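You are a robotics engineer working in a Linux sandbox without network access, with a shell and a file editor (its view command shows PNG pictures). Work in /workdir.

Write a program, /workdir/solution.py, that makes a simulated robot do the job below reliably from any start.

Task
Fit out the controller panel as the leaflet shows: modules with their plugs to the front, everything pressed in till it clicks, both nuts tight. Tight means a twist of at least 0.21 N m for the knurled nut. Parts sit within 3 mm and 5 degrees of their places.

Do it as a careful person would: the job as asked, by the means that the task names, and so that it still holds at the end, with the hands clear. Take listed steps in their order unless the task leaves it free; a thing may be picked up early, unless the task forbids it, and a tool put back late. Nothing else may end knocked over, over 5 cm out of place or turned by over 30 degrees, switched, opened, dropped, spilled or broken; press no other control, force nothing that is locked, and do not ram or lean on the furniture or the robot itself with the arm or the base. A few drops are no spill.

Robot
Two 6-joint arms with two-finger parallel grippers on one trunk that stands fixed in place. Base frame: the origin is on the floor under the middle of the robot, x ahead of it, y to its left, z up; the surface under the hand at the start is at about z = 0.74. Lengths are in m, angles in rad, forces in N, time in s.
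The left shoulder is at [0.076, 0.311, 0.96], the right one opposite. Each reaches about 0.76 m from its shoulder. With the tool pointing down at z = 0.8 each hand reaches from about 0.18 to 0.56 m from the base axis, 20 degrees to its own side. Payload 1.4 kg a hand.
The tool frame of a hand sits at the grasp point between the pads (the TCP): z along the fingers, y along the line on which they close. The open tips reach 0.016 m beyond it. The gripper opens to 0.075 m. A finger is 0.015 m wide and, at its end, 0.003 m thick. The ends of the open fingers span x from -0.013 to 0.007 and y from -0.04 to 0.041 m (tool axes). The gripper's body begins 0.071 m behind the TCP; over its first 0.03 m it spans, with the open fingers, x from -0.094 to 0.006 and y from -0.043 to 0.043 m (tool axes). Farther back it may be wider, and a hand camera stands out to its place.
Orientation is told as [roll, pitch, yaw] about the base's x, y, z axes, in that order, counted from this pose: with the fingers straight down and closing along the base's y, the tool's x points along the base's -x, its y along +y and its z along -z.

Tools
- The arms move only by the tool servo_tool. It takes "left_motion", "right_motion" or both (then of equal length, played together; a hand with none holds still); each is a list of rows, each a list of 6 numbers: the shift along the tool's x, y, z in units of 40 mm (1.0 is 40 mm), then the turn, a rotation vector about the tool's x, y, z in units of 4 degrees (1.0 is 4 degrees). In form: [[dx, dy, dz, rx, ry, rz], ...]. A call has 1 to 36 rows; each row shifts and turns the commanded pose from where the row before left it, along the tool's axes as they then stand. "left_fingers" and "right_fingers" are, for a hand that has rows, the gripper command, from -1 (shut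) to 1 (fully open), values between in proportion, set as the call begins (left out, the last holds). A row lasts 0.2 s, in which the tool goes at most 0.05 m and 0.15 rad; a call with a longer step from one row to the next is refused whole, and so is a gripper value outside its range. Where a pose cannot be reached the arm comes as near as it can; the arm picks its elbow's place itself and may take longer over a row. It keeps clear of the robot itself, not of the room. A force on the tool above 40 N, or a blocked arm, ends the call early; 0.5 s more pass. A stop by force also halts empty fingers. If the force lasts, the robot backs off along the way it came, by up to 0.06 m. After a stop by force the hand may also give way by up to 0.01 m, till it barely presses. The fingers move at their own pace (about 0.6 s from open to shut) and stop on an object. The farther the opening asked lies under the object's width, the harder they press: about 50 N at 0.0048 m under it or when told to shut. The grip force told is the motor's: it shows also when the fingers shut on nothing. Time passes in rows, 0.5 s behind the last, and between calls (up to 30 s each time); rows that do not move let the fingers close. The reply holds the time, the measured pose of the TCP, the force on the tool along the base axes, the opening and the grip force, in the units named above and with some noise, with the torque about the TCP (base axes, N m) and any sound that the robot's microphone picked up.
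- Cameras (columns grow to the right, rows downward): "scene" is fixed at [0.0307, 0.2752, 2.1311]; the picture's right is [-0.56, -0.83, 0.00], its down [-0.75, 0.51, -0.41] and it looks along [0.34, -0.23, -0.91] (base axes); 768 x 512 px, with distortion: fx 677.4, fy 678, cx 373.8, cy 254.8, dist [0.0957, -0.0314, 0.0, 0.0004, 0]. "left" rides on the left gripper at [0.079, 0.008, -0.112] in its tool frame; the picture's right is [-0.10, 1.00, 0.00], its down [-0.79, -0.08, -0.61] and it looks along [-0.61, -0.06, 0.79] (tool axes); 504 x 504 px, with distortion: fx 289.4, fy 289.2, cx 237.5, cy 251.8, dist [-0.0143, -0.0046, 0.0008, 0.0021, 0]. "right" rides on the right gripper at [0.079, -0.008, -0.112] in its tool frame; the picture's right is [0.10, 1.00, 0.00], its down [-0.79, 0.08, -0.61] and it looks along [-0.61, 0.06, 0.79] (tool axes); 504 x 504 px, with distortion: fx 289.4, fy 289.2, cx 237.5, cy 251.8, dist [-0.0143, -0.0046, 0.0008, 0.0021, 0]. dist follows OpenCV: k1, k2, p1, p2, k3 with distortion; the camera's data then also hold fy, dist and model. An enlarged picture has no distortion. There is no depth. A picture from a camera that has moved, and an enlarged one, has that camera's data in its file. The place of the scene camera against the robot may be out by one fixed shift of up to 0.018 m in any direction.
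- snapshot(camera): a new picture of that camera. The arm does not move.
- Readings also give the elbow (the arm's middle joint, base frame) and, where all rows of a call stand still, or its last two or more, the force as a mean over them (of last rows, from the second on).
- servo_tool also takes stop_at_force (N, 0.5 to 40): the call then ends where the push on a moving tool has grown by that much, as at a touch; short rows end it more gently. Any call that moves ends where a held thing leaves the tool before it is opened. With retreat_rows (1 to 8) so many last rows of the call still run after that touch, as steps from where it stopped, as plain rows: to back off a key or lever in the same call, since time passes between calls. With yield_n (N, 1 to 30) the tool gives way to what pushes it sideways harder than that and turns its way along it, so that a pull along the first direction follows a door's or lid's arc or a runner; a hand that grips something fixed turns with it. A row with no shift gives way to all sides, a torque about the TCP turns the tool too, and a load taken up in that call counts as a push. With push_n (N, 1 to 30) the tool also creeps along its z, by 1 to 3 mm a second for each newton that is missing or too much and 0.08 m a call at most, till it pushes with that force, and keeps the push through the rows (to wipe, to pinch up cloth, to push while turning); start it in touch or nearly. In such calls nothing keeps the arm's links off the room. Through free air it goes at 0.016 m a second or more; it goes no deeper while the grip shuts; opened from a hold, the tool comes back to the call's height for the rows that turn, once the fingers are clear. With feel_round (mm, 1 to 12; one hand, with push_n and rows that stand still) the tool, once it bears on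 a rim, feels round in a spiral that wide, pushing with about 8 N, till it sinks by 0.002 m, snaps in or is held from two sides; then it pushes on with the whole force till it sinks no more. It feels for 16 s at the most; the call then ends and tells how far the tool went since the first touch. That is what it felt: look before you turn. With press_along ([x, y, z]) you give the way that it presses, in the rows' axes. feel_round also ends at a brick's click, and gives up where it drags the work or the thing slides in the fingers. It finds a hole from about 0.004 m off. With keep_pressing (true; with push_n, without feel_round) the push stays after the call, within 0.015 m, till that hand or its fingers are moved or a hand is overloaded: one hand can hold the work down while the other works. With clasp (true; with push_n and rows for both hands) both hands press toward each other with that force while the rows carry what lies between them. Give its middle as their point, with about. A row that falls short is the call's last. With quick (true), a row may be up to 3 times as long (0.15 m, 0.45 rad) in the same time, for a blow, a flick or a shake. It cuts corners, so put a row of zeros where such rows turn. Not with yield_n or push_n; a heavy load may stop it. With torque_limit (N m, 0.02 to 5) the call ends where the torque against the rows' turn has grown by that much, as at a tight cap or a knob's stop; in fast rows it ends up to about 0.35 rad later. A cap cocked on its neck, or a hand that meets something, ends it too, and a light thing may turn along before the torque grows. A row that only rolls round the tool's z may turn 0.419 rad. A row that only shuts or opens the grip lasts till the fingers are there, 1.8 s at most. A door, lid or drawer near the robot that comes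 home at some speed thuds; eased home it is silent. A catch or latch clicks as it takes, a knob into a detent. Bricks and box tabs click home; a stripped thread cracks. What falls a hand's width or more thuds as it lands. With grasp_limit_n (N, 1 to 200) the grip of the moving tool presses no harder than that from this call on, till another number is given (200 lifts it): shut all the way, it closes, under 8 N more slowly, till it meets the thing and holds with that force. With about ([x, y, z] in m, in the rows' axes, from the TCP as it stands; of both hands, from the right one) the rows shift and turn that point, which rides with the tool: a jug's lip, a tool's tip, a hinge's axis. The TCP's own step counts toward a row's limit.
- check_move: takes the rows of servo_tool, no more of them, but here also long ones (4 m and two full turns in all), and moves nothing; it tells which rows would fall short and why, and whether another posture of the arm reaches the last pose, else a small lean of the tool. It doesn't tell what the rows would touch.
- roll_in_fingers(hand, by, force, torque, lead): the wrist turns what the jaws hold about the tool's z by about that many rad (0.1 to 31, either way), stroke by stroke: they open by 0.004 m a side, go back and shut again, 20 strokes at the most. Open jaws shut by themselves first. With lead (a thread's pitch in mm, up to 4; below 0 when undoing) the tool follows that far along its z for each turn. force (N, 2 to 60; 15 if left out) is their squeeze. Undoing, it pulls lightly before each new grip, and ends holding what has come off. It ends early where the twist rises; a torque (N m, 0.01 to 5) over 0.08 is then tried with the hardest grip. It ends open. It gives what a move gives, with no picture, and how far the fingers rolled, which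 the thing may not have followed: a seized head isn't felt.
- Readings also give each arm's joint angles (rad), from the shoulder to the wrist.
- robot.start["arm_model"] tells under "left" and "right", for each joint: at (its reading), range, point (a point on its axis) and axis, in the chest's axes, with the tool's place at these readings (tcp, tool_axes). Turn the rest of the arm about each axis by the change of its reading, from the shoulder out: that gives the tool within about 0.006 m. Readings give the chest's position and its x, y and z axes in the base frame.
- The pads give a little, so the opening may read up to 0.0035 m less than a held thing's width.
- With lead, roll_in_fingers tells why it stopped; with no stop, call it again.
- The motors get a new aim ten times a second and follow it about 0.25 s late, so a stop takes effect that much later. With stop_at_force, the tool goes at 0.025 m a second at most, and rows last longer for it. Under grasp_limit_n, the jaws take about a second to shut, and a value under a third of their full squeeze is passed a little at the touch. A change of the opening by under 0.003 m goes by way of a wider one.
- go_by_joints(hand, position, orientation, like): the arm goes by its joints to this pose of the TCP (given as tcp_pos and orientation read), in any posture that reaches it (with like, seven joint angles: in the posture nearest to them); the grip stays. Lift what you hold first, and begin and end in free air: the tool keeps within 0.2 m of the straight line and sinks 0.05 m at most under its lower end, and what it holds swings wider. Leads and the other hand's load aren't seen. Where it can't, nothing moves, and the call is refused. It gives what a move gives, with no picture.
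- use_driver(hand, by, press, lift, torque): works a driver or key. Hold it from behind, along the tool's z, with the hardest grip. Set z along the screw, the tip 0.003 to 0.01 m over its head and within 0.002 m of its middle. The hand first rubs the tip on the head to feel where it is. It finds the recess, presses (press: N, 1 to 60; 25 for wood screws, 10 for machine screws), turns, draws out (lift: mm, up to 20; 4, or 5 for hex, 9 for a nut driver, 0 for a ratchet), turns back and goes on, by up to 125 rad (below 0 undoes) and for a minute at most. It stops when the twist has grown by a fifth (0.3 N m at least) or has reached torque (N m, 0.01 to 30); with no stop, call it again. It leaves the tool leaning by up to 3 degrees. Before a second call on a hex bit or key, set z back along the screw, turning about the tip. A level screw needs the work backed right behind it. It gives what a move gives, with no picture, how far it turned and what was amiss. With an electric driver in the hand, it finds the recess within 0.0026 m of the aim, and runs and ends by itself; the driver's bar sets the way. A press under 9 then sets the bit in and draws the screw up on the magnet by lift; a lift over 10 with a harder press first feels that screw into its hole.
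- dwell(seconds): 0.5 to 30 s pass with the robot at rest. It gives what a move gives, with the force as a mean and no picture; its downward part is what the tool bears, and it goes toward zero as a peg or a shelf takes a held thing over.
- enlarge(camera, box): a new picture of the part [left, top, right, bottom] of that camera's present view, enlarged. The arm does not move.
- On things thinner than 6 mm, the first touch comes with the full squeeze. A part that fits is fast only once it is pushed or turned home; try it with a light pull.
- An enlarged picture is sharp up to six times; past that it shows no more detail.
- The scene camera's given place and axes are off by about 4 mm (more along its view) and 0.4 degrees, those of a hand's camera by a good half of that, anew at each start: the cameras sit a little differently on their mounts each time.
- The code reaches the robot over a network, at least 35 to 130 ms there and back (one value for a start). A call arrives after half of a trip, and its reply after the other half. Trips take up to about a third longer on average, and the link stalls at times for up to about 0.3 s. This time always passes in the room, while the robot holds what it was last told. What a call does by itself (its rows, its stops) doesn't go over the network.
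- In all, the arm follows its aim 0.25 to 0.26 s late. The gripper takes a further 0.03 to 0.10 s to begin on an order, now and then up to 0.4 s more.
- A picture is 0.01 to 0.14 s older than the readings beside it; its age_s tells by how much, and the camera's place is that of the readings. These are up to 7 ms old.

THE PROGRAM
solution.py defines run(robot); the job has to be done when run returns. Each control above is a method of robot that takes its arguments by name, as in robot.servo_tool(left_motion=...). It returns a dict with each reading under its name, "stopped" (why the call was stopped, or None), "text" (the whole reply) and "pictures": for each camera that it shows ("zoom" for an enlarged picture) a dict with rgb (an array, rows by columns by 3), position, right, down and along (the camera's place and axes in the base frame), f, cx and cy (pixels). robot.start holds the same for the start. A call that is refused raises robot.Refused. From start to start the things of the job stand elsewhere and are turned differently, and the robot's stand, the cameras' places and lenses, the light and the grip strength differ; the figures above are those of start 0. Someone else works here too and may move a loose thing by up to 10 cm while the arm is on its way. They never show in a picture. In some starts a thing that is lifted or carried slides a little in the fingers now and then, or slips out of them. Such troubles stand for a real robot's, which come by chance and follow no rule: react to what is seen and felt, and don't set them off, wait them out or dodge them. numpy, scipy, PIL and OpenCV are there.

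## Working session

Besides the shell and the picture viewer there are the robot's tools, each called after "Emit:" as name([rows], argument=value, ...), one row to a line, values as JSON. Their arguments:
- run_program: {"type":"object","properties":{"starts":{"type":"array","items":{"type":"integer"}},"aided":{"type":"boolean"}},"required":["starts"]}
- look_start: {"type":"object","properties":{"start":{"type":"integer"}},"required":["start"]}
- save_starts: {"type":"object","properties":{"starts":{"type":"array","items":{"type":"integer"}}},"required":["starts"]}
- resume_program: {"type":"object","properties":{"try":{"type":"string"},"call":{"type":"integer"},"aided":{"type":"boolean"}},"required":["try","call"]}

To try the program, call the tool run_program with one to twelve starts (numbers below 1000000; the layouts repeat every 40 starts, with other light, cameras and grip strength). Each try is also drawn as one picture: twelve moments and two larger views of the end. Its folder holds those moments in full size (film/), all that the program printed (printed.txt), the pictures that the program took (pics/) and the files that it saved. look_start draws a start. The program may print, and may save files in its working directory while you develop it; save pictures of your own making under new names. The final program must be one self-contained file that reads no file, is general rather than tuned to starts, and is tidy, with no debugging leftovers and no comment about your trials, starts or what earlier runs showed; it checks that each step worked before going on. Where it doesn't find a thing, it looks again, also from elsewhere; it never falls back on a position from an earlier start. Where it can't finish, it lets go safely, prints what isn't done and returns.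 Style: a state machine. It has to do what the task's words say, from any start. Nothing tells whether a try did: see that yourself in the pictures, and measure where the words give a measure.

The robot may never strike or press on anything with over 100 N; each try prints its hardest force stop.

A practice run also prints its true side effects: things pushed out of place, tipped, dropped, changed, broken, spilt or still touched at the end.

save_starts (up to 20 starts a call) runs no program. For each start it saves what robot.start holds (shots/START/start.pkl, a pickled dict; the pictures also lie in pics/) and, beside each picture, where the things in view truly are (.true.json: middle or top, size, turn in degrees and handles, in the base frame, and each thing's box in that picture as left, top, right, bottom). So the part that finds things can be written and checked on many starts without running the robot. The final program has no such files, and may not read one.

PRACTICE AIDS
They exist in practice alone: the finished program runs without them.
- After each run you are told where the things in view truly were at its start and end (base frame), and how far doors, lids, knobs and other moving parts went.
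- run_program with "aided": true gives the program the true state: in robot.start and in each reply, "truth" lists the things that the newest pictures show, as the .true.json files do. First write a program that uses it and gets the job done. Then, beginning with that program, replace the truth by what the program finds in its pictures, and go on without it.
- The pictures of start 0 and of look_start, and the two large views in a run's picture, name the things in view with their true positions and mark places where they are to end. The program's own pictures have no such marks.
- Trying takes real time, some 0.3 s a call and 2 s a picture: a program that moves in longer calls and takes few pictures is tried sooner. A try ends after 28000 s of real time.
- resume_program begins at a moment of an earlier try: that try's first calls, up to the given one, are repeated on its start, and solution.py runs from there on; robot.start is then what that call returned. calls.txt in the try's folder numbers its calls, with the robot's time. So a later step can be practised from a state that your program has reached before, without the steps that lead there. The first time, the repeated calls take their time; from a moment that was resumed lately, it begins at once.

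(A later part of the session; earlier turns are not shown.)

```bash
cd /workdir; cat src/b_vis.py
```

```text
# ---------------------------------------------------------------- shapes

class Shape:
    """A rigid thing made of convex solids and of outlines on their faces (given in mm)."""

    def __init__(self):
        self.solids = []
        self.paints = []
        self.edges = []

    def prism(self, outline, z0, z1, colour, radius=0.0, smooth=False, creases=True, flanks=None):
        """An upright prism over a counter-clockwise outline; without a colour it only hides and blocks."""
        flanks = flanks or colour
        outline = np.asarray(outline, float)
        low = np.c_[outline, np.full(len(outline), z0)] * MM
        high = np.c_[outline, np.full(len(outline), z1)] * MM
        along = np.roll(low, -1, 0) - low
        sides = unit(np.c_[along[:, 1], -along[:, 0], along[:, 2]])
        normals = np.vstack([sides, UP, -UP])
        offsets = np.r_[(sides * low).sum(1), z1 * MM, -z0 * MM]
        self.solids.append((normals, offsets, np.vstack([low, high])))
        self.paints.append(colour)
        if colour is not None:
            for i in range(len(outline)):
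                j = (i + 1) % len(outline)
                self.edge(high[i], high[j], sides[i], UP, colour, radius, creases)
                self.edge(low[i], low[j], sides[i], -UP, flanks, radius, creases)
                self.edge(low[j], high[j], sides[i], sides[j], flanks,
                          0 if smooth else radius, creases and not smooth)
        return self

    def box(self, x, y, z, colour, **look):
        return self.prism(rectangle(x, y), z[0], z[1], colour, **look)

    def hull(self, points):
        points = np.asarray(points, float) * MM
        planes = np.unique(ConvexHull(points).equations.round(7), axis=0)
        self.solids.append((planes[:, :3], -planes[:, 3], points))
        self.paints.append(None)
        return self

    def opening(self, outline, z, colour):
        """The rim of a hole in an upward face of the given colour."""
        rim = np.c_[outline, np.full(len(outline), z)] * MM
        for a, b in zip(rim, np.roll(rim, -1, 0)):
            self.edge(b, a, UP, UP, colour, 0, True)
        return self

    def joined(self, other, pose):
        """This shape with another fixed to it."""
        both, R = Shape(), pose[:3, :3]
        both.solids = self.solids + [(normals @ R.T, offsets + normals @ R.T @ pose[:3, 3], apply(pose, corners))
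                                     for normals, offsets, corners in other.solids]
        both.paints = self.paints + other.paints
        both.edges = self.edges + [np.r_[apply(pose, row[:3]), apply(pose, row[3:6]), R @ row[6:9], R @ row[9:12],
                                         row[12:]] for row in other.edges]
        return both

    def edge(self, a, b, face, other_face, colour, radius, crease):
        self.edges.append(np.r_[a, b, face, other_face, colour, radius * MM, crease])

    def table(self):
        return np.array(self.edges, float)

    def corners(self):
        return np.vstack([solid[2] for solid in self.solids])

    def skin(self):
        """Points all over the solids, closer together on the small ones."""
        skin = []
        for _, _, corners in self.solids:
            spacing = np.clip(np.linalg.norm(np.ptp(corners, axis=0)) / 14, 3 * MM, 9 * MM)
            shares = np.array([(i, j, 16 - i - j) for i in range(17) for j in range(17 - i)]) / 16
            points = (shares @ corners[ConvexHull(corners).simplices]).reshape(-1, 3)
            cells = (points / (spacing * np.array([1, 0.5, 1]))).round()
            skin += [corners, points[np.unique(cells, axis=0, return_index=True)[1]]]
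        return np.vstack(skin)

    def hides(self, eye, points, slack=0.0):
        """Which of the points lie behind or inside a solid, seen from the eye (own axes)."""
        rays = points - eye
        hidden = np.zeros(len(points), bool)
        for normals, offsets, _ in self.solids:
            room = offsets + slack - normals @ eye
            rate = rays @ normals.T
            reach = room / np.where(np.abs(rate) < 1e-12, 1e-12, rate)
            enter = np.where(rate < 0, reach, 0).max(1)
            leave = np.where(rate >= 0, reach, 1).min(1)
            hidden |= (enter < leave) & (enter < 1)
        return hidden

    def top_under(self, point):
        """The height of the highest upright solid under or over a point (own axes), or 0."""
        return max([0.0] + [corners[:, 2].max() for normals, offsets, corners in self.solids
                            if (normals[:-2] @ point < offsets[:-2]).all()])


def rectangle(x, y):
    return np.array([[x[0], y[0]], [x[1], y[0]], [x[1], y[1]], [x[0], y[1]]], float)


def polygon(x, y, radius, sides=20, phase=0.0):
    angle = phase + np.arange(sides) * 2 * np.pi / sides
    return np.c_[x + radius * np.cos(angle), y + radius * np.sin(angle)]


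def around(middle, half):
    return middle - half, middle + half


# ---------------------------------------------------------------- pictures

class Picture:
    """A camera picture with its lens and its pose; a coarser grain widens the search for edges in it."""

    def __init__(self, shot, pose=None, grain=1.0):
        self.rgb = np.asarray(shot["rgb"], np.float32)
        self.grain = grain
        axes = np.array([shot["right"], shot["down"], shot["along"]], float).T
        self.pose = frame(shot["position"], Rotation.from_matrix(axes).as_matrix()) if pose is None else pose
        self.focal = np.array([shot["f"], shot.get("fy", shot["f"])], float)
        self.centre = np.array([shot["cx"], shot["cy"]], float)
        self.dist = np.array(shot.get("dist", np.zeros(5)), float)
        self.size = np.array(self.rgb.shape[1::-1])

    @property
    def eye(self):
        return self.pose[:3, 3]

    def project(self, points):
        """Pixels of the points; those behind the camera land far outside."""
        local = (np.asarray(points) - self.eye) @ self.pose[:3, :3]
        xy = local[..., :2] / np.maximum(local[..., 2:], 1e-3)
        x, y = xy[..., 0], xy[..., 1]
        r2 = np.minimum(x * x + y * y, 1.8)
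        k1, k2, p1, p2, k3 = self.dist
        gain = 1 + r2 * (k1 + r2 * (k2 + r2 * k3))
        x0, y0 = np.clip(x, -1.3, 1.3), np.clip(y, -1.3, 1.3)
        bent = np.stack([x * gain + 2 * p1 * x0 * y0 + p2 * (r2 + 2 * x0 * x0),
                         y * gain + 2 * p2 * x0 * y0 + p1 * (r2 + 2 * y0 * y0)], -1)
        return np.where(local[..., 2:] > 0.01, bent * self.focal + self.centre, -1e4)

    def rays(self, pixels):
        matrix = np.array([[self.focal[0], 0, self.centre[0]], [0, self.focal[1], self.centre[1]], [0, 0, 1]])
        xy = cv2.undistortPoints(np.asarray(pixels, float).reshape(-1, 1, 2), matrix, self.dist)[:, 0]
        return unit(np.c_[xy, np.ones(len(xy))] @ self.pose[:3, :3].T)

    def inside(self, pixels, margin=3):
        return ((pixels > margin) & (pixels < self.size - 1 - margin)).all(-1)

    def sample(self, pixels, image=None):
        flat = np.asarray(pixels, np.float32).reshape(-1, 2)
        count = len(flat)
        flat = np.vstack([flat, np.zeros((-count % 1024 or (count == 0) * 1024, 2), np.float32)])
        image = self.rgb if image is None else image
        out = cv2.remap(image, flat.reshape(-1, 1024, 2), None, cv2.INTER_LINEAR, borderMode=cv2.BORDER_REPLICATE)
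        return out.reshape((-1,) + image.shape[2:])[:count].reshape(np.shape(pixels)[:-1] + image.shape[2:])


def likeness(seen, colour):
    """How well (0 to 1) a seen colour fits a paint under unknown shading. A mirror may show any colour."""
    colour = np.asarray(colour, np.float32)
    shade = np.clip((seen * colour).sum(-1) / ((colour * colour).sum(-1) + 1), 0.3, 1.45)
    miss = np.linalg.norm(seen - shade[..., None] * colour, axis=-1)
    return np.where(colour.any(-1), 1 / (1 + (miss / (14 + 0.17 * np.linalg.norm(seen, axis=-1))) ** 4), 0.7)


class Outline:
    """Points along those edges of a shape that a picture should show."""

    def __init__(self, picture, shape, pose, others=(), spacing=7.0, limit=700):
        self.picture = picture
        table = shape.table
        eye = apply(inv(pose), picture.eye)
        sight = unit(eye - (table[:, :3] + table[:, 3:6]) / 2)
        facing = np.c_[(table[:, 6:9] * sight).sum(1), (table[:, 9:12] * sight).sum(1)]
        rim = (facing.max(1) > 0) & (facing.min(1) <= 0)
        crease = (facing.min(1) > 0.08) & (table[:, 16] > 0)
        ends = picture.project(apply(pose, table[:, :6].reshape(-1, 2, 3)))
        length = np.minimum(np.linalg.norm(ends[:, 1] - ends[:, 0], axis=1), 1500)
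        counts = np.where(rim | crease, np.maximum(np.round(length / spacing - 0.3), length > 2.5), 0).astype(int)
        edge = np.repeat(np.arange(len(table)), counts)
        share = (np.arange(len(edge)) - np.repeat(np.cumsum(counts) - counts, counts) + 0.7) / (counts[edge] + 0.4)
        points = self.points_on(table, edge, share, rim[edge], eye)
        keep = np.flatnonzero(picture.inside(picture.project(apply(pose, points)), 4))
        keep = keep[np.linspace(0, len(keep) - 1, min(len(keep), 2 * limit)).astype(int)]
        near = points[keep] + unit(eye - points[keep]) * (0.4 * MM + 3 * table[edge[keep], 15:16])
        shown = ~shape.hides(eye, near, -0.05 * MM)
        for other, other_pose, slack in others:
            back = inv(other_pose)
            shown &= ~other.hides(apply(back, picture.eye), apply(back @ pose, near), slack)
        keep = keep[shown]
        keep = keep[np.linspace(0, len(keep) - 1, min(len(keep), limit)).astype(int)]
        self.edge, self.share, self.rim, self.points = edge[keep], share[keep], rim[edge[keep]], points[keep]
        row = table[self.edge]
        self.colour = row[:, 12:15]
        self.trust = np.where((self.rim | (row[:, 15] == 0)) & self.colour.any(1), 1.0, 0.4)
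        self.span = np.minimum(length[self.edge] / np.maximum(counts[self.edge], 1), spacing)
        along = unit(row[:, 3:6] - row[:, :3])
        self.pixels = picture.project(apply(pose, self.points))
        self.along = unit(picture.project(apply(pose, self.points + along * 1e-4)) - self.pixels)
        self.normal = self.along[:, ::-1] * [1, -1]
        outward = np.where(self.rim[:, None], row[:, 6:9] + row[:, 9:12], np.cross(along, row[:, 6:9]))
        side = ((picture.project(apply(pose, self.points + outward * 1e-4)) - self.pixels) * self.normal).sum(1)
        self.normal *= np.where(side < 0, -1, 1)[:, None]

    @staticmethod
    def points_on(table, edge, share, rim, eye):
        row = table[edge]
        points = row[:, :3] + (row[:, 3:6] - row[:, :3]) * share[:, None]
        corner = row[:, 6:9] + row[:, 9:12]
        grazed = unit(np.cross(row[:, 3:6] - row[:, :3], points - eye))
        grazed *= np.sign((grazed * corner).sum(1))[:, None]
        return points + row[:, 15:16] * (np.where(rim[:, None], grazed, unit(corner)) - corner)

    def __len__(self):
        return len(self.points)

    def measure(self, reach, blur):
        """Finds up to three colour steps across the outline at each point."""
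        steps = np.arange(-reach - 5, reach + 6)
        slide = np.linspace(-0.4, 0.4, 5)[None, :, None] * self.span[:, None, None] * self.along[:, None, :]
        grid = (self.pixels[:, None, :] + slide)[:, None] + steps[None, :, None, None] * self.normal[:, None, None, :]
        profile = self.picture.sample(grid).mean(2)
        slope = np.linalg.norm(ndimage.gaussian_filter1d(profile, blur, axis=1, order=1), axis=2)
        level = ndimage.gaussian_filter1d(np.linalg.norm(profile, axis=2), 2.5, axis=1)
        contrast = slope / (level + 90)
        strength = contrast ** 2 / (contrast ** 2 + 0.012 ** 2) * (0.55 + np.minimum(contrast / 0.2, 0.45))
        strength *= np.roll(likeness(profile, self.colour[:, None, :]), 3, axis=1)
        peak = (slope >= np.roll(slope, 1, 1)) & (slope > np.roll(slope, -1, 1)) & (np.abs(steps) <= reach)
        strength *= peak & self.picture.inside(grid[:, :, 2], 1)
        best = np.argsort(-strength, axis=1)[:, :3].clip(1, len(steps) - 2)
        before, at, after = (np.take_along_axis(slope, best + k, 1) for k in (-1, 0, 1))
        fine = np.clip(0.5 * (before - after) / np.minimum(before - 2 * at + after, -1e-6), -0.5, 0.5)
        self.offsets = steps[best] + fine
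        self.strength = np.take_along_axis(strength, best, 1)

    def match(self, pose, width):
        """Each point's miss (px) to its likeliest colour step, and that step's weight."""
        moved = ((self.picture.project(apply(pose, self.points)) - self.pixels) * self.normal).sum(1)
        miss = self.offsets - moved[:, None]
        weight = self.strength / (1 + (miss / width) ** 2) ** 2
        best = weight.argmax(1)[:, None]
        return np.take_along_axis(miss, best, 1)[:, 0], np.take_along_axis(weight, best, 1)[:, 0]

    def slopes(self, pose, pivot):
        """How each point moves across the outline (px) as the pose is nudged."""
        points = apply(pose, self.points)
        here = self.picture.project(points)
        by_shift = np.stack([((self.picture.project(points + d) - here) * self.normal).sum(1)
                             for d in np.eye(3) * 1e-5], 1) / 1e-5
        return np.c_[by_shift, np.cross(points - pivot, by_shift)]


class Fit:
    """A pose found in pictures: with the share of its outline that was met, and its uncertainty."""

    def __init__(self, pose, score=0.0, count=0, doubt=None):
        self.pose, self.score, self.count, self.doubt = pose, score, count, doubt


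def doubt_of(shifts, turns, axes=None):
    """The covariance of a pose that is good to so many mm and degrees along the given axes."""
    sigma = np.r_[np.broadcast_to(shifts, 3) * MM, np.broadcast_to(turns, 3) * DEG]
    both = np.kron(np.eye(2), np.eye(3) if axes is None else axes)
    return both @ np.diag(sigma ** 2) @ both.T


def fit_pose(pictures, shape, start, doubt, others=(), reaches=(10, 5, 3), guess=None, pivot=None):
    """Draws a shape's edges onto the colour steps of the pictures, held near a guess with this doubt."""
    prior = np.linalg.inv(doubt)
    guess = start if guess is None else guess
    anchor = np.zeros(3) if pivot is None else apply(inv(guess), pivot)
    pose = start
    for reach in reaches:
        outlines = [o for o in (Outline(p, shape, pose, others) for p in pictures) if len(o)]
        if sum(map(len, outlines)) < 12:
            return Fit(pose)
        for outline in outlines:
            outline.measure(round(reach * outline.picture.grain), 1.0 if reach < 8 else 1.3)
        for width in np.geomspace(0.8 * reach, max(1.0, 0.2 * reach), 6):
            centre = apply(pose, anchor)
            away = np.r_[apply(guess, anchor) - centre, gap(pose, guess)[3:]]
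            normal, pull = prior.copy(), prior @ away
            for outline in outlines:
                miss, weight = outline.match(pose, width * outline.picture.grain)
                slopes = outline.slopes(pose, centre)
                weighted = slopes.T * (weight * outline.trust / (1.0 + 0.5 * width ** 2) / outline.picture.grain)
                normal += weighted @ slopes
                pull += weighted @ miss
            pose = nudged(pose, np.linalg.solve(normal, pull), centre)
    met = np.concatenate([np.minimum(o.match(pose, 1.8 * o.picture.grain)[1] / 0.45, 1) * o.trust for o in outlines])
    score = met.sum() / sum(o.trust.sum() for o in outlines)
    return Fit(pose, score, len(met), np.linalg.inv(normal))


def sweep(picture, shape, guesses, doubt, pivot, others=(), keep=3):
    """Slides the guesses across the picture as far as the doubt allows; gives the poses that match best."""
    tried = []
    for guess in guesses:
        outline = Outline(picture, shape, guess, others, limit=200)
        if len(outline) < 12:
            continue
        root = np.linalg.cholesky(doubt)
        points = apply(guess, outline.points)
        moves = np.array([picture.project(apply(nudged(np.eye(4), 0.1 * step, pivot), points)) - outline.pixels
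                          for step in root.T]) / 0.1
        drift = moves.mean(1)
        _, sizes, ways = np.linalg.svd((moves - drift[:, None]).reshape(6, -1).T, full_matrices=False)
        radius = np.clip(3 * np.linalg.norm(drift, 2), 5, 70)
        count = min(3, int(sizes[0] / np.sqrt(len(points)) / max(1.5, radius / 15)))
        for share in np.linspace(-2, 2, 2 * count + 1) if count else [0]:
            step = root @ (share * (ways[0] - np.linalg.pinv(drift.T) @ drift.T @ ways[0]))
            tried.append((nudged(guess, step, pivot), root @ np.linalg.pinv(drift.T), radius))
    if not tried:
        return []
    radius = max(entry[2] for entry in tried)
    scale = max(1.0, radius / 22)
    smooth = cv2.GaussianBlur(picture.rgb, (0, 0), 1.1 * scale)
    level = np.linalg.norm(smooth, axis=2)[..., None] + 90
    dx, dy = (cv2.Sobel(smooth, cv2.CV_32F, *d, scale=scale / 8) / level for d in ((1, 0), (0, 1)))
    tensor = np.dstack([(dx * dx).sum(2), (dx * dy).sum(2), (dy * dy).sum(2)])
    ticks = np.arange(-radius, radius + 0.1, 1.5 * scale)
    slides = np.stack(np.meshgrid(ticks, ticks), -1)
    paints, found = {}, []
    for pose, follow, _ in tried:
        outline = Outline(picture, shape, pose, others, limit=200)
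        if len(outline) < 12:
            continue
        spots = outline.pixels + slides[:, :, None, :]
        nx, ny = outline.normal.T
        t = picture.sample(spots, tensor)
        across = t[..., 0] * nx * nx + 2 * t[..., 1] * nx * ny + t[..., 2] * ny * ny
        vote = np.maximum(3 * across - 2 * (t[..., 0] + t[..., 2]), 0)
        vote = np.sqrt(vote / (vote + 0.035 ** 2)) * picture.inside(spots, 0)
        for colour in np.unique(outline.colour, axis=0):
            if tuple(colour) not in paints:
                paints[tuple(colour)] = likeness(smooth, colour).astype(np.float32)
            own = (outline.colour == colour).all(1)
            inner = spots[:, :, own] - outline.normal[own] * (1.5 + 1.5 * scale)
            vote[:, :, own] *= picture.sample(inner, paints[tuple(colour)])
        score = (vote * outline.trust).sum(2) / (outline.trust.sum() + 8)
        for row, column in np.argwhere((score == ndimage.maximum_filter(score, 7)) & (score > 0.6 * score.max())):
            found.append((score[row, column], nudged(pose, follow @ slides[row, column], pivot)))
    return [pose for _, pose in sorted(found, key=lambda entry: -entry[0])[:keep]]


def find_pose(pictures, shape, guess, doubt, pivot, others=(), good=0.8):
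    """Fits a shape at the guess and, unless that is plainly right, wherever else the doubt lets it be."""
    best = fit_pose(pictures, shape, guess, doubt, others, pivot=pivot)
    if best.score < good:
        for start in sweep(pictures[0], shape, [guess], doubt, pivot, others):
            fit = fit_pose(pictures, shape, start, doubt, others, (12, 7, 4, 3), guess, pivot)
            best = fit if fit.score > best.score else best
    return best
```

```bash
cd /workdir; cat src/f_find.py; cat lg.sh show.sh ov.py ed.py; ls runs runs/011*
```

```text
# ---------------------------------------------------------------- searching the table

WORK_AREA = np.array([[0.17, -0.62], [0.92, 0.62]])
MAT_HUE = 165.0
HUES = {"red": (1, 15), "orange": (26, 10), "yellow": (49, 14), "green": (128, 20), "teal": (186, 11),
        "blue": (221, 20), "mat": (MAT_HUE, 12)}
TINTS = ["dark", "pale", *HUES]


def ramp(x, low, high):
    return np.clip((x - low) / (high - low), 0, 1)


def tints(rgb, mat_hue=MAT_HUE, mat_level=110.0):
    """How much each pixel looks like each tint, judged against the mat's hue and brightness."""
    hue, vivid, value = np.moveaxis(cv2.cvtColor(np.asarray(rgb, np.float32), cv2.COLOR_RGB2HSV), -1, 0)
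    hue = hue - (mat_hue - MAT_HUE) * ramp(np.abs(hue - mat_hue), 60, 30)
    level = value / mat_level
    vivid = ramp(vivid, 0.3, 0.45) * ramp(level, 0.15, 0.3)
    maps = [(1 - vivid) * ramp(level, 0.95, 0.65), (1 - vivid) * ramp(level, 0.5, 0.75)]
    maps += [vivid / (1 + (wrapped(hue - middle, 360) / width) ** 6) for middle, width in HUES.values()]
    return np.array(maps, np.float32)


@functools.lru_cache(maxsize=None)
def tint_of(colour):
    return int(tints([[colour]]).argmax())


class Overview(Picture):
    """Pictures taken from one spot, redrawn as one view straight down on the work area."""

    def __init__(self, pictures, pixel=0.8 * MM):
        eye = pictures[0].eye
        columns, rows = ((WORK_AREA[1] - WORK_AREA[0]) / pixel).astype(int)[::-1]
        cy, cx = (WORK_AREA[1] - eye[:2]) / pixel
        super().__init__({"rgb": np.zeros((rows, columns, 3)), "position": eye, "right": (0, -1, 0), "down": (-1, 0, 0),
                          "along": (0, 0, -1), "f": (eye[2] - TABLE_Z) / pixel, "cx": cx, "cy": cy})
        self.cell = 2 * pixel
        grid = np.mgrid[:rows, :columns].transpose(1, 2, 0)
        points = np.dstack([WORK_AREA[1] - grid * pixel, np.full((rows, columns), TABLE_Z)]).astype(np.float32)
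        shown = np.zeros((rows, columns), bool)
        for picture in pictures:
            pixels = picture.project(points)
            inside = picture.inside(pixels, 1)
            colours = picture.sample(pixels[inside])
            both = shown[inside]
            self.rgb[inside] = colours * (self.rgb[inside][both].mean() / colours[both].mean() if both.any() else 1)
            shown |= inside
        small = cv2.resize(self.rgb, (columns // 2, rows // 2), interpolation=cv2.INTER_AREA)
        hue, vivid, value = np.moveaxis(cv2.cvtColor(small, cv2.COLOR_RGB2HSV), -1, 0)
        mat = (vivid > 0.4) & (np.abs(hue - MAT_HUE) < 22) & (value > 20)
        if not mat.any():
            mat = value > 0
        near = cv2.GaussianBlur(np.dstack([value * mat, mat]).astype(np.float32), (0, 0), 30)
        level = (near[..., 0] + 0.02 * np.median(value[mat])) / (near[..., 1] + 0.02)
        self.tints = tints(small, np.median(hue[mat]), level) * shown[:rows // 2 * 2:2, :columns // 2 * 2:2]

    def lightness(self, shape, pose):
        """How bright the top of a shape's first solid is."""
        corners = apply(pose, shape.solids[0][2])
        top = corners[np.argsort(-corners[:, 2])[:4]]
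        points = (top.mean(0) + np.linspace(0.3, 0.85, 4)[:, None, None] * (top - top.mean(0))).reshape(-1, 3)
        return np.median(self.sample(self.project(points)).mean(1))

    def cells(self, points):
        """Where the points lie in the maps of the tints."""
        return self.project(points) / 2 - 0.25

    def point_at(self, cell, height):
        ray = self.rays(2 * np.asarray(cell, float) + 0.5)[0]
        return self.eye + ray * (TABLE_Z + height - self.eye[2]) / ray[2]

    def draw(self, bodies, corner=(0, 0), size=None):
        """The tint that the shapes would show in each cell, or -1."""
        drawing = np.full(self.tints.shape[1:] if size is None else size[::-1], -1, np.int8)
        solids = [(apply(pose, solid[2]), paint) for shape, pose in bodies
                  for solid, paint in zip(shape.solids, shape.paints) if paint is not None]
        for points, paint in sorted(solids, key=lambda solid: solid[0][:, 2].max()):
            hull = cv2.convexHull(np.round((self.cells(points).clip(-2000, 2000) - corner) * 8).astype(np.int32))
            cv2.fillConvexPoly(drawing, hull, tint_of(paint), cv2.LINE_8, 3)
        return drawing


def resting_poses(thing):
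    """The ways in which a thing can lie on the table, as poses around the spot under its first solid."""
    attitudes = [((0, 0, 0), thing.kind.period if thing.loose else 2 * np.pi)]
    if thing.loose and thing.kind is BAR:
        attitudes += [((30 * DEG, 0, 0), 2 * np.pi)]
    elif thing.loose and thing.kind.foot:
        attitudes += [((np.pi / 2, 0, 0), 2 * np.pi), ((0, np.pi / 2, 0), 2 * np.pi)]
    step = min(20 * DEG, 14 * MM / np.linalg.norm(thing.shape.corners[:, :2], axis=1).max())
    poses = []
    for rotvec, period in attitudes:
        middle = turn(rotvec) @ thing.shape.solids[0][2].mean(0)
        lying = frame(-np.r_[middle[:2], (thing.shape.corners @ turn(rotvec).T)[:, 2].min()], turn(rotvec))
        poses += [yawed(yaw) @ lying for yaw in np.linspace(0, period, max(1, round(period / step)), endpoint=False)]
    return poses


def likely_poses(view, thing, known):
    """Blob by blob, the poses at which the thing would best explain the colours that no known thing explains."""
    shape = thing.shape
    explained = view.draw([(other.shape, other.pose) for other in known])
    free = {tint: view.tints[tint] * (1 - cv2.dilate((explained == tint).astype(np.uint8), np.ones((3, 3))))
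            for tint in dict.fromkeys(tint_of(paint) for paint in shape.paints if paint is not None)}
    if thing.loose and TINTS.index("pale") in free:
        pale = free[TINTS.index("pale")]
        sheets = cv2.morphologyEx(np.uint8(ndimage.binary_fill_holes(pale > 0.4)), cv2.MORPH_OPEN, np.ones((40, 40)))
        pale *= 1 - cv2.dilate(sheets, np.ones((7, 7)))
    _, width, length = np.sort(np.ptp(shape.solids[0][2], axis=0)) / view.cell
    main = next(iter(free.values()))
    blobs = cv2.GaussianBlur(main, (0, 0), 0.3 * width) - cv2.GaussianBlur(main, (0, 0), 0.8 * width)
    peaks = np.argwhere((blobs == ndimage.maximum_filter(blobs, int(width))) & (blobs > 0.06))
    leeway = int(0.5 * length - 0.25 * width) + 4
    border = int(2 * np.ptp(shape.corners, axis=0).max() / view.cell) + 2 * leeway
    free = {tint: np.pad(values, border) for tint, values in free.items()}
    for peak in sorted(peaks, key=lambda peak: -blobs[tuple(peak)])[:16]:
        found = []
        for resting in resting_poses(thing):
            height = apply(resting, shape.solids[0][2])[:, 2].mean()
            spot = view.point_at(peak[::-1], height)
            pose = frame((*spot[:2], TABLE_Z)) @ resting
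            cells = view.cells(apply(pose, shape.corners))
            corner, size = cells.min(0).astype(int) - 4, np.ptp(cells, axis=0).astype(int) + 10
            if size.max() + leeway > border:
                continue
            (left, top), (right, bottom) = corner - leeway + border, corner + size + leeway + border
            stamp = view.draw([(shape, pose)], corner, size)
            ring = cv2.dilate((stamp >= 0).astype(np.uint8), np.ones((7, 7))) > (stamp >= 0)
            score = sum(cv2.matchTemplate(values[top:bottom, left:right],
                                          np.float32((stamp == tint) / (stamp >= 0).sum() - 0.8 * ring / ring.sum()),
                                          cv2.TM_CCORR) for tint, values in free.items())
            _, fill, _, slide = cv2.minMaxLoc(score)
            found.append((fill, frame(view.point_at(peak[::-1] + slide - leeway, height) - spot) @ pose))
        yield [entry for entry in sorted(found, key=lambda entry: -entry[0])[:4] if entry[0] > 0.25]


def support(thing, pose, known):
    """How far a resting pose has to be lifted onto what lies under it, and the doubt about the pose then."""
    if not thing.loose:
        return 0.0, doubt_of((8, 8, 0.3), (0.2, 0.2, 6))
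    if thing.kind is BAR:
        return 5 * MM * (tilt_of(pose) < 0.1), doubt_of((10, 8, 5), (10, 3, 6), pose[:3, :3])
    middle = apply(pose, thing.shape.corners.mean(0))
    for other in known:
        top = other.shape.top_under(apply(inv(other.pose), middle))
        if not other.loose and top > 0:
            if other.name == f"{thing.kind.name} rack" and tilt_of(pose) < 0.1:
                return top - thing.kind.foot * MM, doubt_of((8, 8, 0.5), (0.7, 0.7, 8))
            return top, doubt_of((8, 8, 5), (12, 12, 12))
    return 0.0, doubt_of((8, 8, 0.5), (0.7, 0.7, 12))


def search(view, thing, known):
    """Looks for a thing all over a view; gives the best fit, with its score lowered where colours don't fit."""
    others = [(other.shape, other.pose, -0.5 * MM) for other in known]
    best = Fit(None)
    for poses in likely_poses(view, thing, known):
        for fill, pose in poses:
            height, doubt = support(thing, pose, known)
            ray = view.eye - pose[:3, 3]
            pose = frame(ray * height / ray[2]) @ pose
            fit = fit_pose([view], thing.shape, pose, doubt, others, (7, 4, 3))
            fit.score *= min(1.0, 0.4 + fill) * (0.8 + 0.2 * fill)
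            best = fit if fit.score > best.score else best
        if best.score > 0.8:
            break
    return best
#!/bin/bash
# lg.sh RUN [from] [to] : log without fits
grep -v "fit#\|   search" runs/$1/log.txt | sed -n "${2:-1},${3:-9999}p" | cut -c1-${4:-190} | sed 's/  */ /g'
show () 
{ 
    grep -v "   search" runs/$1/log.txt | awk -v a=$2 -v b=$3 '{n=substr($1,2)+0} n>=a && n<=b' | grep -v "== land\|== adjust\|== push" | sed 's/  */ /g; s/ prior.*//; s/ the commanded.*//' | cut -c1-${4:-130}
}
"""ov.py RUN look1 look2 ... : overlays of logged fits; 'c12' shows the picture of call 12"""
from dev import *
def rec(run): return pickle.load(open(f'/workdir/runs/{run}/rec.pkl','rb'))
_M={}
def shot(run,call):
    if run not in _M:
        calls=[i+1 for i,(n,k,r) in enumerate(rec(run)['rec']) if r.get('pictures')]
        files=sorted((f for f in glob.glob(f'/workdir/runs/{run}/pics/*.png') if '/000_' not in f),key=lambda f:int(os.path.basename(f).split('_')[0]))
        _M[run]=dict(zip(calls[::-1],files[::-1]))
    return load(_M[run][call][:-4])
def mk(solids,edges=()):
    s=Shape();s.solids=list(solids);s.edges=list(edges);return s
def look(run,R,i):
    L=R['looks'][i]
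    return [Picture(shot(run,c),T,g) for c,T,g in L['pics']],mk(*L['shape']),[(mk(s),T,k) for s,T,k in L['others']],L
if __name__=='__main__':
    ims=[];cols=4;scale=.75
    for a in sys.argv[1:]:
        if '_' in a: run=a;R=rec(run)
        elif a[0]=='s': scale=float(a[1:])
        elif a[0]=='n': cols=int(a[1:])
        elif a[0]=='c':
            im=(255*(shot(run,int(a[1:]))['rgb'][:,:,::-1]/255)**.75).astype(np.uint8).copy();cv2.putText(im,a,(5,20),0,.7,(255,255,255),2);ims.append(im)
        else:
            pics,S,O,L=look(run,R,int(a))
            for p in pics:
                im=overlay(p,[(S,L['pose'],O)],gain=.75);cv2.putText(im,f"{a} {L['name']} {L['score']:.2f}",(5,20),0,.7,(255,255,255),2);ims.append(im)
    mont(ims,min(cols,len(ims)),'/workdir/v/a.png',scale)
def rep(path, *pairs):
    s=open('/workdir/'+path).read()
    for a,b in zip(pairs[::2],pairs[1::2]):
        assert s.count(a)==1,(path,s.count(a),a[:70]); s=s.replace(a,b)
    open('/workdir/'+path,'w').write(s)
def cut(path,a,b,new):
    s=open('/workdir/'+path).read(); assert s.count(a)==1,(s.count(a),a); i=s.index(a); j=len(s) if b is None else s.index(b,i+1)
    open('/workdir/'+path,'w').write(s[:i]+new+s[j:])
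runs:
001_start0
003_start0
004_start0
005_start10
005_start12
005_start2
005_start3
006_start10
006_start3
007_start0
007_start3
007_start5
008_start0
008_start5
009_start0
009_start1
009_start10
009_start3
009_start5
009_start6
010_start0
010_start1
010_start10
010_start2
010_start3
010_start5
010_start6
010_start7
011_start0
011_start1
011_start10
011_start12
011_start17
011_start18
011_start6
011_start7
012_start0

runs/011_start0:
calls.txt
film
film.png
log.txt
pics
printed.txt
rec.pkl
solution.py

runs/011_start1:
calls.txt
film
film.png
log.txt
pics
printed.txt
rec.pkl
solution.py

runs/011_start10:
calls.txt
film
film.png
log.txt
pics
printed.txt
rec.pkl
solution.py

runs/011_start12:
calls.txt
film
film.png
log.txt
pics
printed.txt
rec.pkl
solution.py

runs/011_start17:
calls.txt
film
film.png
log.txt
pics
printed.txt
rec.pkl
solution.py

runs/011_start18:
calls.txt
film
film.png
log.txt
pics
printed.txt
rec.pkl
solution.py

runs/011_start6:
calls.txt
film
film.png
log.txt
pics
printed.txt
rec.pkl
solution.py

runs/011_start7:
calls.txt
film
film.png
log.txt
pics
printed.txt
rec.pkl
solution.py
```

View /workdir/runs/011_start10/film.png

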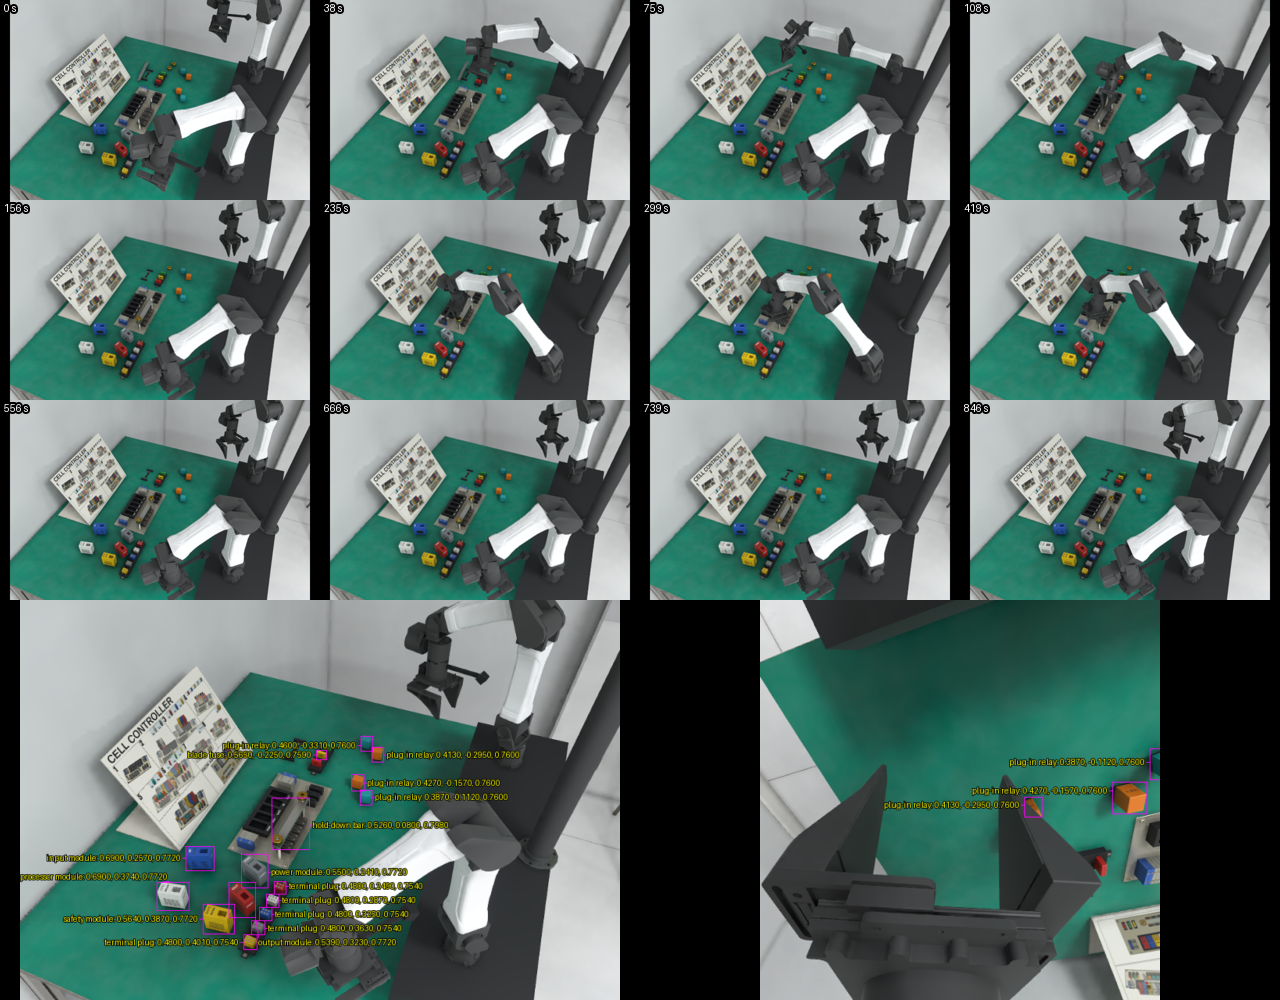

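```bash
cd /workdir; ./lg.sh 011_start10 1 130 200
```

```text
[0 0s] == survey 
[9 6s] panel [564. 38. 740. 0. 0. 0.] | plug rack [ 470. 332. 740. 0. 0. -180.] | fuse rack [ 556. -218. 740. 0. -0. 0.] | rest [ 650. -226. 740. 0. 0. -180.] | grey
[9 6s] cpu 11s
[9 6s] == calibrate 
[26 41s] == tour 
[26 41s] 
[26 41s] == choose 
[26 41s] == plan steel bar
[26 41s] right lean 55 from 47 to 90 tip [2. 0. 1.] skew 45 seat dz 0 cost 7.5
[26 41s] == approach steel bar
[28 45s] == pick steel bar
[34 54s] == look_around steel bar
[36 58s] steel bar [ 694. -242. 740. 3. -4. -98.]
[36 58s] == choose steel bar
[36 58s] == plan steel bar
[36 58s] right lean 55 from 52 to 90 tip [-2. 0. 1.] skew 30 seat dz 0 cost 6.5
[36 58s] == approach steel bar
[38 64s] == pick steel bar
[43 71s] >> servo_tool stopped in row 5 (right hand): the held thing left the tool; the commanded pose is now the measured one stopped in row 5 (right hand): the held thing left the tool; the comma
[43 71s] == recover steel bar
[45 75s] == find steel bar
[53 80s] steel bar [ 710. -247. 743. -1. -1. 58.]
[53 80s] == tour steel bar
[53 80s] steel bar [ 710. -247. 743. -1. -1. 58.]
[53 80s] == choose steel bar
[53 80s] == plan steel bar
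[53 80s] right lean 50 from 43 to 90 tip [ 1. 0. -2.] skew 15 seat dz 0 cost 4.4
[53 80s] == approach steel bar
[55 88s] == pick steel bar
[62 96s] opening 20.8 hold vs plan [ 5.7 -0.1 -3.3 0.3 1.1 -0.9]
[62 96s] == carry steel bar
[62 96s] right lean 51 to 91 tip [-4. -0. 1.] skew 0 seat dz 0 cost 0.0
[62 96s] == hover steel bar
[66 103s] == land steel bar
[68 106s] in place [-0.8 -1.3 11.7 -0.5 0. 0.5]
[68 106s] miss [ -0.7 -1.2 -12.1 -0.4 0. 0.4] F [2. 1.3 1.2]
[68 106s] == push steel bar
[70 108s] in place [-0.1 -1.4 0.6 0.2 -0.1 0.5]
[70 108s] read [-0.6 -1.1 -3.9 -0.5 -0.1 0.5] hardest 13.1
[70 108s] == let_go steel bar
[73 113s] == check steel bar
[74 113s] off seat [-0.1 0.2 -0.2 0.1 0. 0.6]
[74 113s] == fitted steel bar
[74 113s] == choose steel bar
[74 113s] == plan brass nut
[74 113s] right lean 50 from 30 to 30 tip [2. 1. 3.] skew 0 seat dz 7 cost 0.9
[74 113s] == approach brass nut
[76 118s] == pick brass nut
[82 125s] opening 26.4 hold vs plan [ 3.6 2.1 0.7 0. -0.3 30. ]
[82 125s] == carry brass nut
[82 125s] right lean 50 to 30 tip [-2. -0. 3.] skew 0 seat dz 7 cost 0.2
[82 125s] == hover brass nut
[86 132s] == land brass nut
[88 135s] in place [-1.3 2.2 13.4 0.1 0.5 -0. ]
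[88 135s] miss [-1.2 2.1 -2.4 0.2 0.2 0.2] F [2.1 2.3 4.4]
[88 135s] == push brass nut
[90 137s] in place [ 0.9 3.1 13.7 0.5 -0.1 0. ]
[92 140s] in place [ 3.4 2.1 13.9 0.6 -0.3 -0. ]
[92 140s] read [ 2.2 1.5 10.2 0.5 0.2 0. ] hardest 10.0
[92 140s] == adjust brass nut
[92 140s] == land brass nut
[94 144s] in place [-1. -1.5 13.6 -0.6 1.3 -0. ]
[94 144s] miss [-0.6 -1.4 -2.5 -0.1 0.2 -0.2] F [0.7 2. 5.4]
[94 144s] == push brass nut
[96 146s] in place [ 0.3 0.1 4.7 -0.1 1.1 -0. ]
[96 146s] read [-0.5 -1.3 1.8 -0.4 1.4 0. ] hardest 10.0
[96 146s] == let_go brass nut
[99 150s] == reach_nut brass nut
[105 164s] height 6.84 start err [-1.3 1.8 -1.3 0.1 0.5 0.2]
[105 164s] == screw brass nut
[106 170s] stroke open 25.6 grip 9.5 head -89.4 tcp [ 2.7 5.2 20.7] lag [ 3.9 -32.5 43.3 -17.7 -14.3 -8.1] T [ 7. 15. 7.] F [10.5 -2.3 1.6]
[108 176s] height 6.61 start err [-2.7 1.9 -5.2 0.2 0.8 -0.2]
[108 176s] == screw brass nut
[109 183s] stroke open 25.8 grip 11.4 head -89.1 tcp [-6.8 5.4 12.5] lag [ 0.8 -64.3 71.9 -73. -10.6 -15.2] T [10. 21. 10.] F [10. -3.6 -0.5]
[111 189s] height 5.52 start err [13.3 -2.5 13.6 -0.6 -3.3 -0.1]
[111 189s] == screw brass nut
[112 197s] stroke open 0.1 grip 0.1 head -89.2 tcp [-2.4 4.1 28.9] lag [ 1.5 -23.9 77.2 -69.1 -8.2 -13.3] T [ 4. -9. 5.] F [-7.7 2. 2. ]
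[113 198s] >> servo_tool stopped in row 1 (left hand): the force on the tool passed its limit at 40 N (the readings are from after the stop); the commanded pose is now the measured one stopped in r
[114 198s] height 5.11 start err [ 4. 1.5 16.7 2.3 -0.9 -150.1]
[114 198s] == screw brass nut
[116 208s] stroke open 0.3 grip 0.4 head -89.7 tcp [ 8.8 -6.6 43.9] lag [ -2.9 19.8 34.7 -9.8 9.7 -15.5] T [ 0. -4. 2.] F [ 6.2 -1.2 7.8]
[118 214s] height 5.99 start err [-16.7 13.8 12.3 2.4 3.5 -0. ]
[118 214s] == screw brass nut
[119 222s] stroke open 7.8 grip 14.0 head -89.5 tcp [ 7.5 -2.1 37.9] lag [ 2.9 17. 33.9 6.5 1.2 -13.1] T [-3. -5. 5.] F [ 5.3 -0.8 5. ]
[121 227s] height 5.47 start err [-17.9 13.5 12. 2.5 3.2 0.2]
[121 227s] == screw brass nut
[122 235s] stroke open 7.5 grip 22.6 head -89.5 tcp [11.4 -3.5 42.3] lag [ 4.1 24. 18.6 18.6 7.5 -12.3] T [ 3. -4. 4.] F [-3. 0.7 3.8]
[124 241s] height 4.95 start err [-17.4 13.6 12.2 2. 3.4 -0.1]
[124 241s] == screw brass nut
[125 248s] stroke open 7.3 grip 46.4 head -89.5 tcp [12. -3.7 41.8] lag [ 4.1 19.7 26.8 15.2 7.4 -11.9] T [-4. 0. 7.] F [-6.5 2.7 3.4]
[127 254s] height 4.64 start err [ -5.9 -7.9 -13.3 -2.1 1.4 0.4]
[127 254s] == screw brass nut
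[128 261s] >> servo_tool stopped in row 3 (left hand): the torque grew by the amount asked; the commanded pose is now the measured one stopped in row 3 (left hand): the torque grew by the amount as
[128 261s] stroke open 33.0 grip 8.4 head 59.9 tcp [ -5.3 -12.8 11.4] lag [0. 0. 0. 0. 0. 0.] T [-11. -14. 22.] F [-1.7 0.7 0.6]
[130 262s] height 4.72 start err [-3.3 -1.8 -6.3 -0.6 0.7 -1.4]
[130 262s] == screw brass nut
[131 269s] stroke open 25.8 grip 7.5 head -91.1 tcp [ 1.7 4.6 17.2] lag [ 0.5 -26.6 29. -21.4 -22.3 18. ] T [13. 8. 12.] F [-9.3 2.3 -0.1]
[133 274s] height 4.06 start err [ 2.3 -3.9 1.8 -0.7 -0.8 -0.8]
[133 274s] == screw brass nut
[134 281s] stroke open 27.0 grip 15.1 head -90.7 tcp [ 6.8 4.8 25.1] lag [ 1.3 -13.4 37.1 -16.6 -28.7 12.8] T [-1. -4. 6.] F [ 2.6 -0.4 2.9]
[136 287s] height 3.66 start err [-5.5 0.7 -4. -0.2 1. -0.3]
[136 287s] == screw brass nut
[137 293s] stroke open 27.4 grip 8.2 head -90.9 tcp [ 4.5 5.3 21.1] lag [ 2. -12. 20.6 0.8 -25.7 15.8] T [11. 1. 9.] F [-2.4 0.8 0.4]
[139 299s] height 3.16 start err [-6.8 2.2 -5.2 0.6 1.1 -0.2]
[139 299s] == screw brass nut
[140 306s] stroke open 25.6 grip 11.9 head -90.9 tcp [ 3.9 4.4 19.4] lag [ 1.3 -21.1 33.6 -19.4 -22.3 14.7] T [ 8. 10. 12.] F [ 6.4 -2.2 1.3]
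[142 312s] height 2.62 start err [-3.2 2.2 -4.2 0.2 0.7 -0.1]
[142 312s] == screw brass nut
[143 315s] >> servo_tool stopped in row 4 (left hand): the torque grew by the amount asked; the commanded pose is now the measured one stopped in row 4 (left hand): the torque grew by the amount as
[143 315s] stroke open 27.4 grip 14.6 head 53.3 tcp [ 0.5 0.7 17.5] lag [0. 0. 0. 0. 0. 0.] T [-1. 6. -3.] F [ 5.7 -1.3 0.6]
[145 317s] height 2.58 start err [-1.8 -0.5 -1.9 -0.7 0.1 1.5]
[145 317s] == screw brass nut
[146 324s] stroke open 25.6 grip 10.1 head -89.9 tcp [-1.5 0.8 15.9] lag [ -1. -11.5 5.8 -0.1 -3. -7.1] T [ 5. -3. 9.] F [-3.7 1.4 0.3]
[148 330s] height 1.95 start err [-0. -0.6 0.7 -0.7 -0.4 0.8]
[148 330s] == screw brass nut
[149 337s] stroke open 27.1 grip 7.6 head -89.6 tcp [-1.5 4.1 16.3] lag [ 0.2 -7.9 3. -2.7 -18. -9.5] T [9. 1. 4.] F [-4.5 2.1 -3.1]
[151 343s] height 1.66 start err [ 2.3 0. 1.1 -0.1 -0.4 0.9]
[151 343s] == screw brass nut
[152 349s] stroke open 27.1 grip 15.2 head -89.5 tcp [-2.5 2.6 17.4] lag [ -1.9 11.2 -25.1 18.8 -14.9 -13.3] T [3. 6. 4.] F [-3.6 2. -1.1]
[154 355s] height 1.13 start err [ 1.9 0.2 -1. -0.1 0. 0.4]
[154 355s] == screw brass nut
[155 362s] stroke open 25.6 grip 9.2 head -90.0 tcp [-3.8 3.5 15.4] lag [ -0.9 -16.3 23.1 -21.9 -14.6 -4.2] T [13. 13. 3.] F [ 6.5 -1.5 1.8]
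[157 368s] height 0.44 start err [ 3.5 -0.2 2.7 -0.1 -0.8 0.3]
[157 368s] == screw brass nut
[158 375s] stroke open 26.8 grip 13.8 head -90.0 tcp [ 1. 2.8 17.8] lag [ 0.9 5.5 -8.1 16.3 -12.3 -2.5] T [10. 1. 5.] F [-6.9 2.5 -3.4]
[160 380s] height 0.03 start err [-1.3 1.3 -2. -0.1 0.5 0. ]
[160 380s] == screw brass nut
[161 384s] >> servo_tool stopped in row 4 (left hand): the torque grew by the amount asked; the commanded pose is now the measured one stopped in row 4 (left hand): the torque grew by the amount as
[161 384s] stroke open 27.0 grip 12.1 head 57.4 tcp [-2.9 1. 16.9] lag [0. 0. 0. 0. 0. 0.] T [-4. 3. 3.] F [1.5 0.7 0.1]
[163 385s] height 0.08 start err [-0.4 0.4 -3.5 0.1 0.5 -0.3]
```

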